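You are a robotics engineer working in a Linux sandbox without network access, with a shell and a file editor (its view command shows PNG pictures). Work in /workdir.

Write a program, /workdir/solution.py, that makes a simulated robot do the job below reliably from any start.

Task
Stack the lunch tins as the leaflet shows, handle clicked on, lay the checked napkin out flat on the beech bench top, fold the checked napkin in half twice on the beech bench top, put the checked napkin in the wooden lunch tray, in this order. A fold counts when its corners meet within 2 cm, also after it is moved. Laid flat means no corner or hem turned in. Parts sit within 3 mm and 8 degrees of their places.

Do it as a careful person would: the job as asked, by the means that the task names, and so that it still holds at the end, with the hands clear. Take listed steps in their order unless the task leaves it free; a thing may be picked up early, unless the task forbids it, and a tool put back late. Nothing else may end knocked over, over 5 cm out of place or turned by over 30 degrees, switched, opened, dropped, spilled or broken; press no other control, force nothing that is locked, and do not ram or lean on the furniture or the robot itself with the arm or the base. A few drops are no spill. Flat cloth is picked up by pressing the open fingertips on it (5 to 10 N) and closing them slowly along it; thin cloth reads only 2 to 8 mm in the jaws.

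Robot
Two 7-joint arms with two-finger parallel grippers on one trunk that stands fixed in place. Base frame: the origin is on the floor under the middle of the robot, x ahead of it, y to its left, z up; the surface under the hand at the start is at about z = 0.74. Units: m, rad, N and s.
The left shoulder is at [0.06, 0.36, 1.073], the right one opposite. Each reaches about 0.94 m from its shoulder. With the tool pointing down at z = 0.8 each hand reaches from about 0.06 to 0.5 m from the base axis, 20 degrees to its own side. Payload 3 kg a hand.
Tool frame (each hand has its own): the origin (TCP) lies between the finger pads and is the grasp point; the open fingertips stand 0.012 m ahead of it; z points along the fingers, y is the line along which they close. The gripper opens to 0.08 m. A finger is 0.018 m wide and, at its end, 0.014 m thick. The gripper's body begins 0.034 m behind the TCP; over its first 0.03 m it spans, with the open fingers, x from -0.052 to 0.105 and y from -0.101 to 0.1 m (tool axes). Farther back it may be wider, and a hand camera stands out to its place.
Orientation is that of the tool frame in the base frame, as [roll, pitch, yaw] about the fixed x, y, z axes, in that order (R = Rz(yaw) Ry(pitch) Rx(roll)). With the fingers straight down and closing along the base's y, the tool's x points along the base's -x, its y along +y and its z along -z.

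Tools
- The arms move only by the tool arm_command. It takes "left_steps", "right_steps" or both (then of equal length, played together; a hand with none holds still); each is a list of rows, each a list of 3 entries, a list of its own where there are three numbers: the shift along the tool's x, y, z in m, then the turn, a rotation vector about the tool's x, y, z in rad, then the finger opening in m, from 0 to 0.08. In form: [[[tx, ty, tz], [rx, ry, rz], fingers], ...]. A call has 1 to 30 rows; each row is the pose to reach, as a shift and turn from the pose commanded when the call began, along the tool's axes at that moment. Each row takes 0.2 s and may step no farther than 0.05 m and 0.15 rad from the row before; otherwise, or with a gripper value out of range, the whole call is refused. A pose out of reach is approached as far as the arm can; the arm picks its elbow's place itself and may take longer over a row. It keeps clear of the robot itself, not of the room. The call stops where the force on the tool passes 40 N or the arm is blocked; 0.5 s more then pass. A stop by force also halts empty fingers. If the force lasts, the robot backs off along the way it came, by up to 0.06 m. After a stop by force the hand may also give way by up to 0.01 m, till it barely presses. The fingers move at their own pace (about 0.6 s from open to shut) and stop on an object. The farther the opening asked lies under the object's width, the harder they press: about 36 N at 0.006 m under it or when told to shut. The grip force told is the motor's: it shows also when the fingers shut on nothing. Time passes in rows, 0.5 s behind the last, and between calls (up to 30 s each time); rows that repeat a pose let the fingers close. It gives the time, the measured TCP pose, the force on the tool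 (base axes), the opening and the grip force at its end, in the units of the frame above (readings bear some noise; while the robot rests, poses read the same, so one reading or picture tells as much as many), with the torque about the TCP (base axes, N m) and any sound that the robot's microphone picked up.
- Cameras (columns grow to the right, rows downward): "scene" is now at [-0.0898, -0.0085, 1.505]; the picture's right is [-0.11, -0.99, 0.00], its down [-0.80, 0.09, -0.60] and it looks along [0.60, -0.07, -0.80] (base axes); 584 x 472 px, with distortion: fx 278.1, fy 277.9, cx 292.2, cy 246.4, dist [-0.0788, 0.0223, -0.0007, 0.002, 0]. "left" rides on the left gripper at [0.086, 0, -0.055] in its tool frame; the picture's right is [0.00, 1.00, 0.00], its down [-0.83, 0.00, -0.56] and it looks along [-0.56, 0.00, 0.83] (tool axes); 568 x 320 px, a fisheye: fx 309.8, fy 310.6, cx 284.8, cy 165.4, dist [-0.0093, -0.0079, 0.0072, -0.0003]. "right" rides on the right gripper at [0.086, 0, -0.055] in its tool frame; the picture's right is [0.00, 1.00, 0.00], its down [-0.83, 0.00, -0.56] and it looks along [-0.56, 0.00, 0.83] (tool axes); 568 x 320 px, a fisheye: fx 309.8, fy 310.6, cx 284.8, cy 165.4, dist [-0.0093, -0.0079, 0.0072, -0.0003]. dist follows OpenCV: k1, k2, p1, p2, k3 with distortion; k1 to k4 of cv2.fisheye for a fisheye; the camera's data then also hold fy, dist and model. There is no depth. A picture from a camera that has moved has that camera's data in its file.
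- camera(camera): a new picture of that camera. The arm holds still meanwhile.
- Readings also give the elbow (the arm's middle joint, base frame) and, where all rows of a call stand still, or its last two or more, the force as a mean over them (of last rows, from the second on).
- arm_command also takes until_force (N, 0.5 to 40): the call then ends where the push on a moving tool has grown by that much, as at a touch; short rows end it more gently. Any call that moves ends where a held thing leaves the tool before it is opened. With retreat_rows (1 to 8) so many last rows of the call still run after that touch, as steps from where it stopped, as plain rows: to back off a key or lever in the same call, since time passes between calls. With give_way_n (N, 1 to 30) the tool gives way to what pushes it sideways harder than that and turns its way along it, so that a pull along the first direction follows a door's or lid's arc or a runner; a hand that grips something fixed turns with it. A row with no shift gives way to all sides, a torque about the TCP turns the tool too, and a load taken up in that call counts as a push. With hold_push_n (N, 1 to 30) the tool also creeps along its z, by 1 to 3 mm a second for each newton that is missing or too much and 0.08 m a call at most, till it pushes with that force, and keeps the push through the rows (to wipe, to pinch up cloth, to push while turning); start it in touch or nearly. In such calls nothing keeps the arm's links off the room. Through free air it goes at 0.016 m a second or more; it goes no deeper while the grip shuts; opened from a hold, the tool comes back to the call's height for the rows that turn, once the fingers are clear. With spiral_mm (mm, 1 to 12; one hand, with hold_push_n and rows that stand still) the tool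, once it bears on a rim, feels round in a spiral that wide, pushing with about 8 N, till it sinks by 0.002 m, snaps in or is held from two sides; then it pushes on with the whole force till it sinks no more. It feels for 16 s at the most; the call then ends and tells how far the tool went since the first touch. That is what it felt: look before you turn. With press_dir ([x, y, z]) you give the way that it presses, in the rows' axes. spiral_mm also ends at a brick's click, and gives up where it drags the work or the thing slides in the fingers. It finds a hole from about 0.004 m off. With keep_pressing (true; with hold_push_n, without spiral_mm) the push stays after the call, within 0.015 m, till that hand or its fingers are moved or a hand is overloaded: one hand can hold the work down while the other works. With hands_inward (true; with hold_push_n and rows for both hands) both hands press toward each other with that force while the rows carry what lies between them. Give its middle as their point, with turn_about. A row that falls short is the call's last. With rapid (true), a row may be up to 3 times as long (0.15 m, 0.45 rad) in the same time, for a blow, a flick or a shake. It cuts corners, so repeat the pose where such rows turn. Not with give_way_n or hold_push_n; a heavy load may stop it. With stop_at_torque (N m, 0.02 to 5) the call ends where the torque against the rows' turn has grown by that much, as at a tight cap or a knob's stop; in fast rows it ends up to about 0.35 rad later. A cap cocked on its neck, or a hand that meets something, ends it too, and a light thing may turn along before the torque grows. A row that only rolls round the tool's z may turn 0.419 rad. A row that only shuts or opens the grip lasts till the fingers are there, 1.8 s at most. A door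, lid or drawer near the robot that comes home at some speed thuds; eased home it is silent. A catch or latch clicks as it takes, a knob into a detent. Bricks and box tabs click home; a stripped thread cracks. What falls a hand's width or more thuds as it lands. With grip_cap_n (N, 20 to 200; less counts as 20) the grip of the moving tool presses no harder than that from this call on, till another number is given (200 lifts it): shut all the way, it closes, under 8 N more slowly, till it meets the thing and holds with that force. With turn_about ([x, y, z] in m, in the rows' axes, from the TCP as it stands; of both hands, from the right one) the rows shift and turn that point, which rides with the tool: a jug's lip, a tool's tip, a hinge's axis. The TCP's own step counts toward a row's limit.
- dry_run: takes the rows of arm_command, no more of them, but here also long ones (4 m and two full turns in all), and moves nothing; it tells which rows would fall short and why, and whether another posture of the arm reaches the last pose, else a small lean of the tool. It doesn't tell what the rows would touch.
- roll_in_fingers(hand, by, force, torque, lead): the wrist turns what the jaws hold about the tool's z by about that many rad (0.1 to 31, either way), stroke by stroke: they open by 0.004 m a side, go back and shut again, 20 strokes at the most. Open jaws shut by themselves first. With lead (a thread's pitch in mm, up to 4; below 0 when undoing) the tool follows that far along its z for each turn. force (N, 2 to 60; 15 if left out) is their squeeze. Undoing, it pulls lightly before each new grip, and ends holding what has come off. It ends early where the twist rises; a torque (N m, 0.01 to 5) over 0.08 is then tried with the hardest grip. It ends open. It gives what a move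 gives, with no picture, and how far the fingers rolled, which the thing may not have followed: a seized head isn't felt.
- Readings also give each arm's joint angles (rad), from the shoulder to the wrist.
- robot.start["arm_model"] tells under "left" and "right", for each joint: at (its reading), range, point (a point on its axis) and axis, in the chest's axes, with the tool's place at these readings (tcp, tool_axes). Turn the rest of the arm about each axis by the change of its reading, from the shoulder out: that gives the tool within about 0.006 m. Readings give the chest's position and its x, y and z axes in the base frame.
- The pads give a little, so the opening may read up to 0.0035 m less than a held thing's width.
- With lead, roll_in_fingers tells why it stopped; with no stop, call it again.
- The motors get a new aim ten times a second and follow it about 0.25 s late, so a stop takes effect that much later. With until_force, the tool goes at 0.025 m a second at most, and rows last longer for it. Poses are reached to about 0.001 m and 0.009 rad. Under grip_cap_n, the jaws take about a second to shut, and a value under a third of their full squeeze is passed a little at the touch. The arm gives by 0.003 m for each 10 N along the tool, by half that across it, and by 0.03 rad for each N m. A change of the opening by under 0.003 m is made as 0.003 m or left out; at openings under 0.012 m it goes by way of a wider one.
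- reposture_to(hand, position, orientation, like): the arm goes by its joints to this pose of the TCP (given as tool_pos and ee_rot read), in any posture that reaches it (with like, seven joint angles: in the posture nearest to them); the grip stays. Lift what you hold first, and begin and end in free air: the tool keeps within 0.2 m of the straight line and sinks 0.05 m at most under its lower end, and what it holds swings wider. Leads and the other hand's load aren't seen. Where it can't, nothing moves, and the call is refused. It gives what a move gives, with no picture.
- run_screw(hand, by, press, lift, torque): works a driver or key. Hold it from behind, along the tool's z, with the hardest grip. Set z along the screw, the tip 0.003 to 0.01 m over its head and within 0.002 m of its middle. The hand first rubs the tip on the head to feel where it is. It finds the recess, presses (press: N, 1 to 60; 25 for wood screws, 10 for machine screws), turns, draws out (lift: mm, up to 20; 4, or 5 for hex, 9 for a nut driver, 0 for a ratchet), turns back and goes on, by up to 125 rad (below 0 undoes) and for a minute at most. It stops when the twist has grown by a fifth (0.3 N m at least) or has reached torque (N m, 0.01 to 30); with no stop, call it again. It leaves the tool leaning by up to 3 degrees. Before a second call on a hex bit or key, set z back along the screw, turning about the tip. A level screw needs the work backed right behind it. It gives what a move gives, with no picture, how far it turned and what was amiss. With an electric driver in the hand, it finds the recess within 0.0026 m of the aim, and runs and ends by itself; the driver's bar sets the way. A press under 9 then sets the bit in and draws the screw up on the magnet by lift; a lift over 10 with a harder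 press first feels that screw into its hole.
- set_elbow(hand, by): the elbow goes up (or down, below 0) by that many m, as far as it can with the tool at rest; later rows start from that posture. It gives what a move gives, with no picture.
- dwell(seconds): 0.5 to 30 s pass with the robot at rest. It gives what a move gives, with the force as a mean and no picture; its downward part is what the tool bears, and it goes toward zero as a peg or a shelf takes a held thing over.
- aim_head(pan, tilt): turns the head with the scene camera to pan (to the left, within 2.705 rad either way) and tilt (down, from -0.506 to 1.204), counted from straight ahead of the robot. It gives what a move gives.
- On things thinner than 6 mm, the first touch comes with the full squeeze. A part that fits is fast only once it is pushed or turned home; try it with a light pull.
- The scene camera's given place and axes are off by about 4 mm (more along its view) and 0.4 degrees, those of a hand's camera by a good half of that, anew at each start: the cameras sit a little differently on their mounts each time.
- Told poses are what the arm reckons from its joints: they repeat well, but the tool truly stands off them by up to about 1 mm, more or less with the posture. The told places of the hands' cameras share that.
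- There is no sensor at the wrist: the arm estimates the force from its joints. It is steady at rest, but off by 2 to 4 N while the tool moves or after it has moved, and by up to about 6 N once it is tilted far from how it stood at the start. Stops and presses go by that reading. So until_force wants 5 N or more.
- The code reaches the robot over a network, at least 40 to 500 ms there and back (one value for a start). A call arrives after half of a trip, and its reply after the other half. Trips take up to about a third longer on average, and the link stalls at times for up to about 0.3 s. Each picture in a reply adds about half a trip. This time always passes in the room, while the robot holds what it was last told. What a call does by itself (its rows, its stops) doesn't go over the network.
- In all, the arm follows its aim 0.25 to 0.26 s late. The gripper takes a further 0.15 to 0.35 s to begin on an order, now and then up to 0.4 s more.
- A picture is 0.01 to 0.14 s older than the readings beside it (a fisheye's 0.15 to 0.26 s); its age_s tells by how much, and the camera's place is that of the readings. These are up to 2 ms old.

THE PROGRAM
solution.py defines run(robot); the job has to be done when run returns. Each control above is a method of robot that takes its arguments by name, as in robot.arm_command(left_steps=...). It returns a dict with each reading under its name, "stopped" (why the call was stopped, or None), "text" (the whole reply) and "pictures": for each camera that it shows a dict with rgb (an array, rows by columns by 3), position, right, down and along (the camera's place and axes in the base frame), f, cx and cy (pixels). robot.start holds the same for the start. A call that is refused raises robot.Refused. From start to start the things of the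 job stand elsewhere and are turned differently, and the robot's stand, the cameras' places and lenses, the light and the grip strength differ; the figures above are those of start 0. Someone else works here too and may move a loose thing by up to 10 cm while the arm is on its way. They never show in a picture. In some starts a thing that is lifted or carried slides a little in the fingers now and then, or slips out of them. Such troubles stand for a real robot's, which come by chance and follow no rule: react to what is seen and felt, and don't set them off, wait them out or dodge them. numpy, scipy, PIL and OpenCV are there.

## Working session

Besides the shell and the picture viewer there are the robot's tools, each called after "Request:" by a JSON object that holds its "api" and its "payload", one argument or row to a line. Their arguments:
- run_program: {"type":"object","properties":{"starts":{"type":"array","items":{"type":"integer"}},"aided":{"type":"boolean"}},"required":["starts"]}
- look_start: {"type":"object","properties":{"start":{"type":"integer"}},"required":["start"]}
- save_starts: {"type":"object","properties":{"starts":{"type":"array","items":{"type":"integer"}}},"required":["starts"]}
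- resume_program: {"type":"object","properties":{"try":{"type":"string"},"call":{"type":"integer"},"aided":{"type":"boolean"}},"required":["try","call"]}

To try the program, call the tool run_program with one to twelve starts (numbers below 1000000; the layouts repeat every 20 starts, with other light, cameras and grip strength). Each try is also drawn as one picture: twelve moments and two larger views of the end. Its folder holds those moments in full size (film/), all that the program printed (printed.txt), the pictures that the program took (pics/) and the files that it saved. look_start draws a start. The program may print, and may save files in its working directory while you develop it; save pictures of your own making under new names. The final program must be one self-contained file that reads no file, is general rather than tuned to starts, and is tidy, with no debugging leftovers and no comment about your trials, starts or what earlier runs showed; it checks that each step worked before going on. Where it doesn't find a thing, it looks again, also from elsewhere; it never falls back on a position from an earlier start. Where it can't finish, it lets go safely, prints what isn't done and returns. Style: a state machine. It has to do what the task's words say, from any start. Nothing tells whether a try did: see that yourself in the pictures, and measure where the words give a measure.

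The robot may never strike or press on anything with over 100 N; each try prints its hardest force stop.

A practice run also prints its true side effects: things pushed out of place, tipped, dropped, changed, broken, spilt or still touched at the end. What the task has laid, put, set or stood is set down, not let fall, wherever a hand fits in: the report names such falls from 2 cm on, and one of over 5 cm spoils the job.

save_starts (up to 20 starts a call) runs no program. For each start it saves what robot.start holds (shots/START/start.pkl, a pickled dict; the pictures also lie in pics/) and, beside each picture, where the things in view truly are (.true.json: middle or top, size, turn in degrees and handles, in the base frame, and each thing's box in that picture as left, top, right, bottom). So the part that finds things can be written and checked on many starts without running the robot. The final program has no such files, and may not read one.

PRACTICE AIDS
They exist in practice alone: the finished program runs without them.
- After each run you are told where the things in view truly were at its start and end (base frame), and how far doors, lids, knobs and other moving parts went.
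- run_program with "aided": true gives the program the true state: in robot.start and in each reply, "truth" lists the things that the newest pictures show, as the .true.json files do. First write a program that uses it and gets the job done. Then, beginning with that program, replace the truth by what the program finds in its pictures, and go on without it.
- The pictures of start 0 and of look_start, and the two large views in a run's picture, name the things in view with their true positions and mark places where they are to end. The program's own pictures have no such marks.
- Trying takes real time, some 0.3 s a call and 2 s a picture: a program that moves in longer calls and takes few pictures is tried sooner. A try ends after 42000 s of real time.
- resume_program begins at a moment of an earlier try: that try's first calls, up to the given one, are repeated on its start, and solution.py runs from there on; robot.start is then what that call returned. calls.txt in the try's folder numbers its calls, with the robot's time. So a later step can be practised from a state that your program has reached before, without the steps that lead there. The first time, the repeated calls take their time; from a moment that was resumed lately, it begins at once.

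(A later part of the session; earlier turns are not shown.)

View /workdir/dev/a.png

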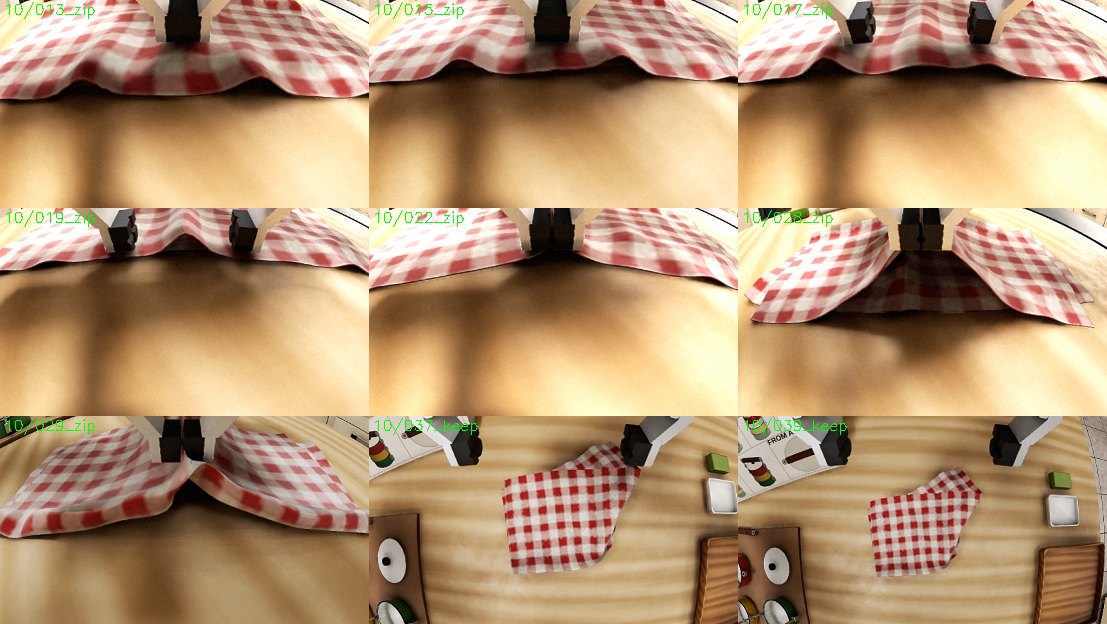

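```bash
cd /workdir; ls; ls dev; wc -l dev/p[0-9]*.py
```

```text
__pycache__
dev
pics
runs
shots
solution.py
start0
a.png
b.png
build.sh
dbg.py
ed.py
exp1.py
last.sh
layouts.py
lg.sh
lib0.py
m.py
mont.png
mont.py
old_p6_v1.py
old_p7_v2.py
old_p7_v3.py
old_p7_v4.py
old_p7_v4b.py
old_p7_v5.py
old_p7_v6.py
old_p7_v7.py
old_p7_v8.py
old_p9_v7.py
p1_core.py
p2_arms.py
p3_room.py
p4_partsee.py
p5_tins.py
p6_clothsee.py
p7_napkin.py
p8_tray.py
p9_job.py
t_bias.py
t_cl.py
t_crop.py
t_d.py
t_dims.py
t_far.py
t_find.py
t_fit.py
t_geo.py
t_h2.py
t_h3.py
t_h4.py
t_h5.py
t_h6.py
t_h7.py
t_handle.py
t_heap.py
t_held.py
t_hem.py
t_inhand.py
t_leaf.py
t_lid2.py
t_mix.py
t_mock.py
t_moved.py
t_pair.py
t_plan.py
t_plan2.py
t_raw.py
t_room.py
t_seg.py
t_show.py
t_show2.py
t_smoke.py
t_sv.py
t_tray.py
t_z.py
tl.py
vis.py
x_29.py
x_30.py
x_33.py
x_34.py
x_35.py
x_36.py
x_37.py
x_40.py
x_41.py
x_43.py
x_45.py
x_46.py
x_47.py
x_48.py
x_all.py
x_cloth2.py
x_cloth3.py
x_f1.py
x_f2.py
x_f3.py
x_f4.py
x_f5.py
x_f6.py
x_k1.py
x_lib.py
x_nap.py
x_r1.py
x_room.py
x_survey.py
x_t1.py
x_t2.py
x_v.py
   257 dev/p1_core.py
   117 dev/p2_arms.py
   124 dev/p3_room.py
   220 dev/p4_partsee.py
   311 dev/p5_tins.py
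   180 dev/p6_clothsee.py
   633 dev/p7_napkin.py
    73 dev/p8_tray.py
   117 dev/p9_job.py
  2032 total
```

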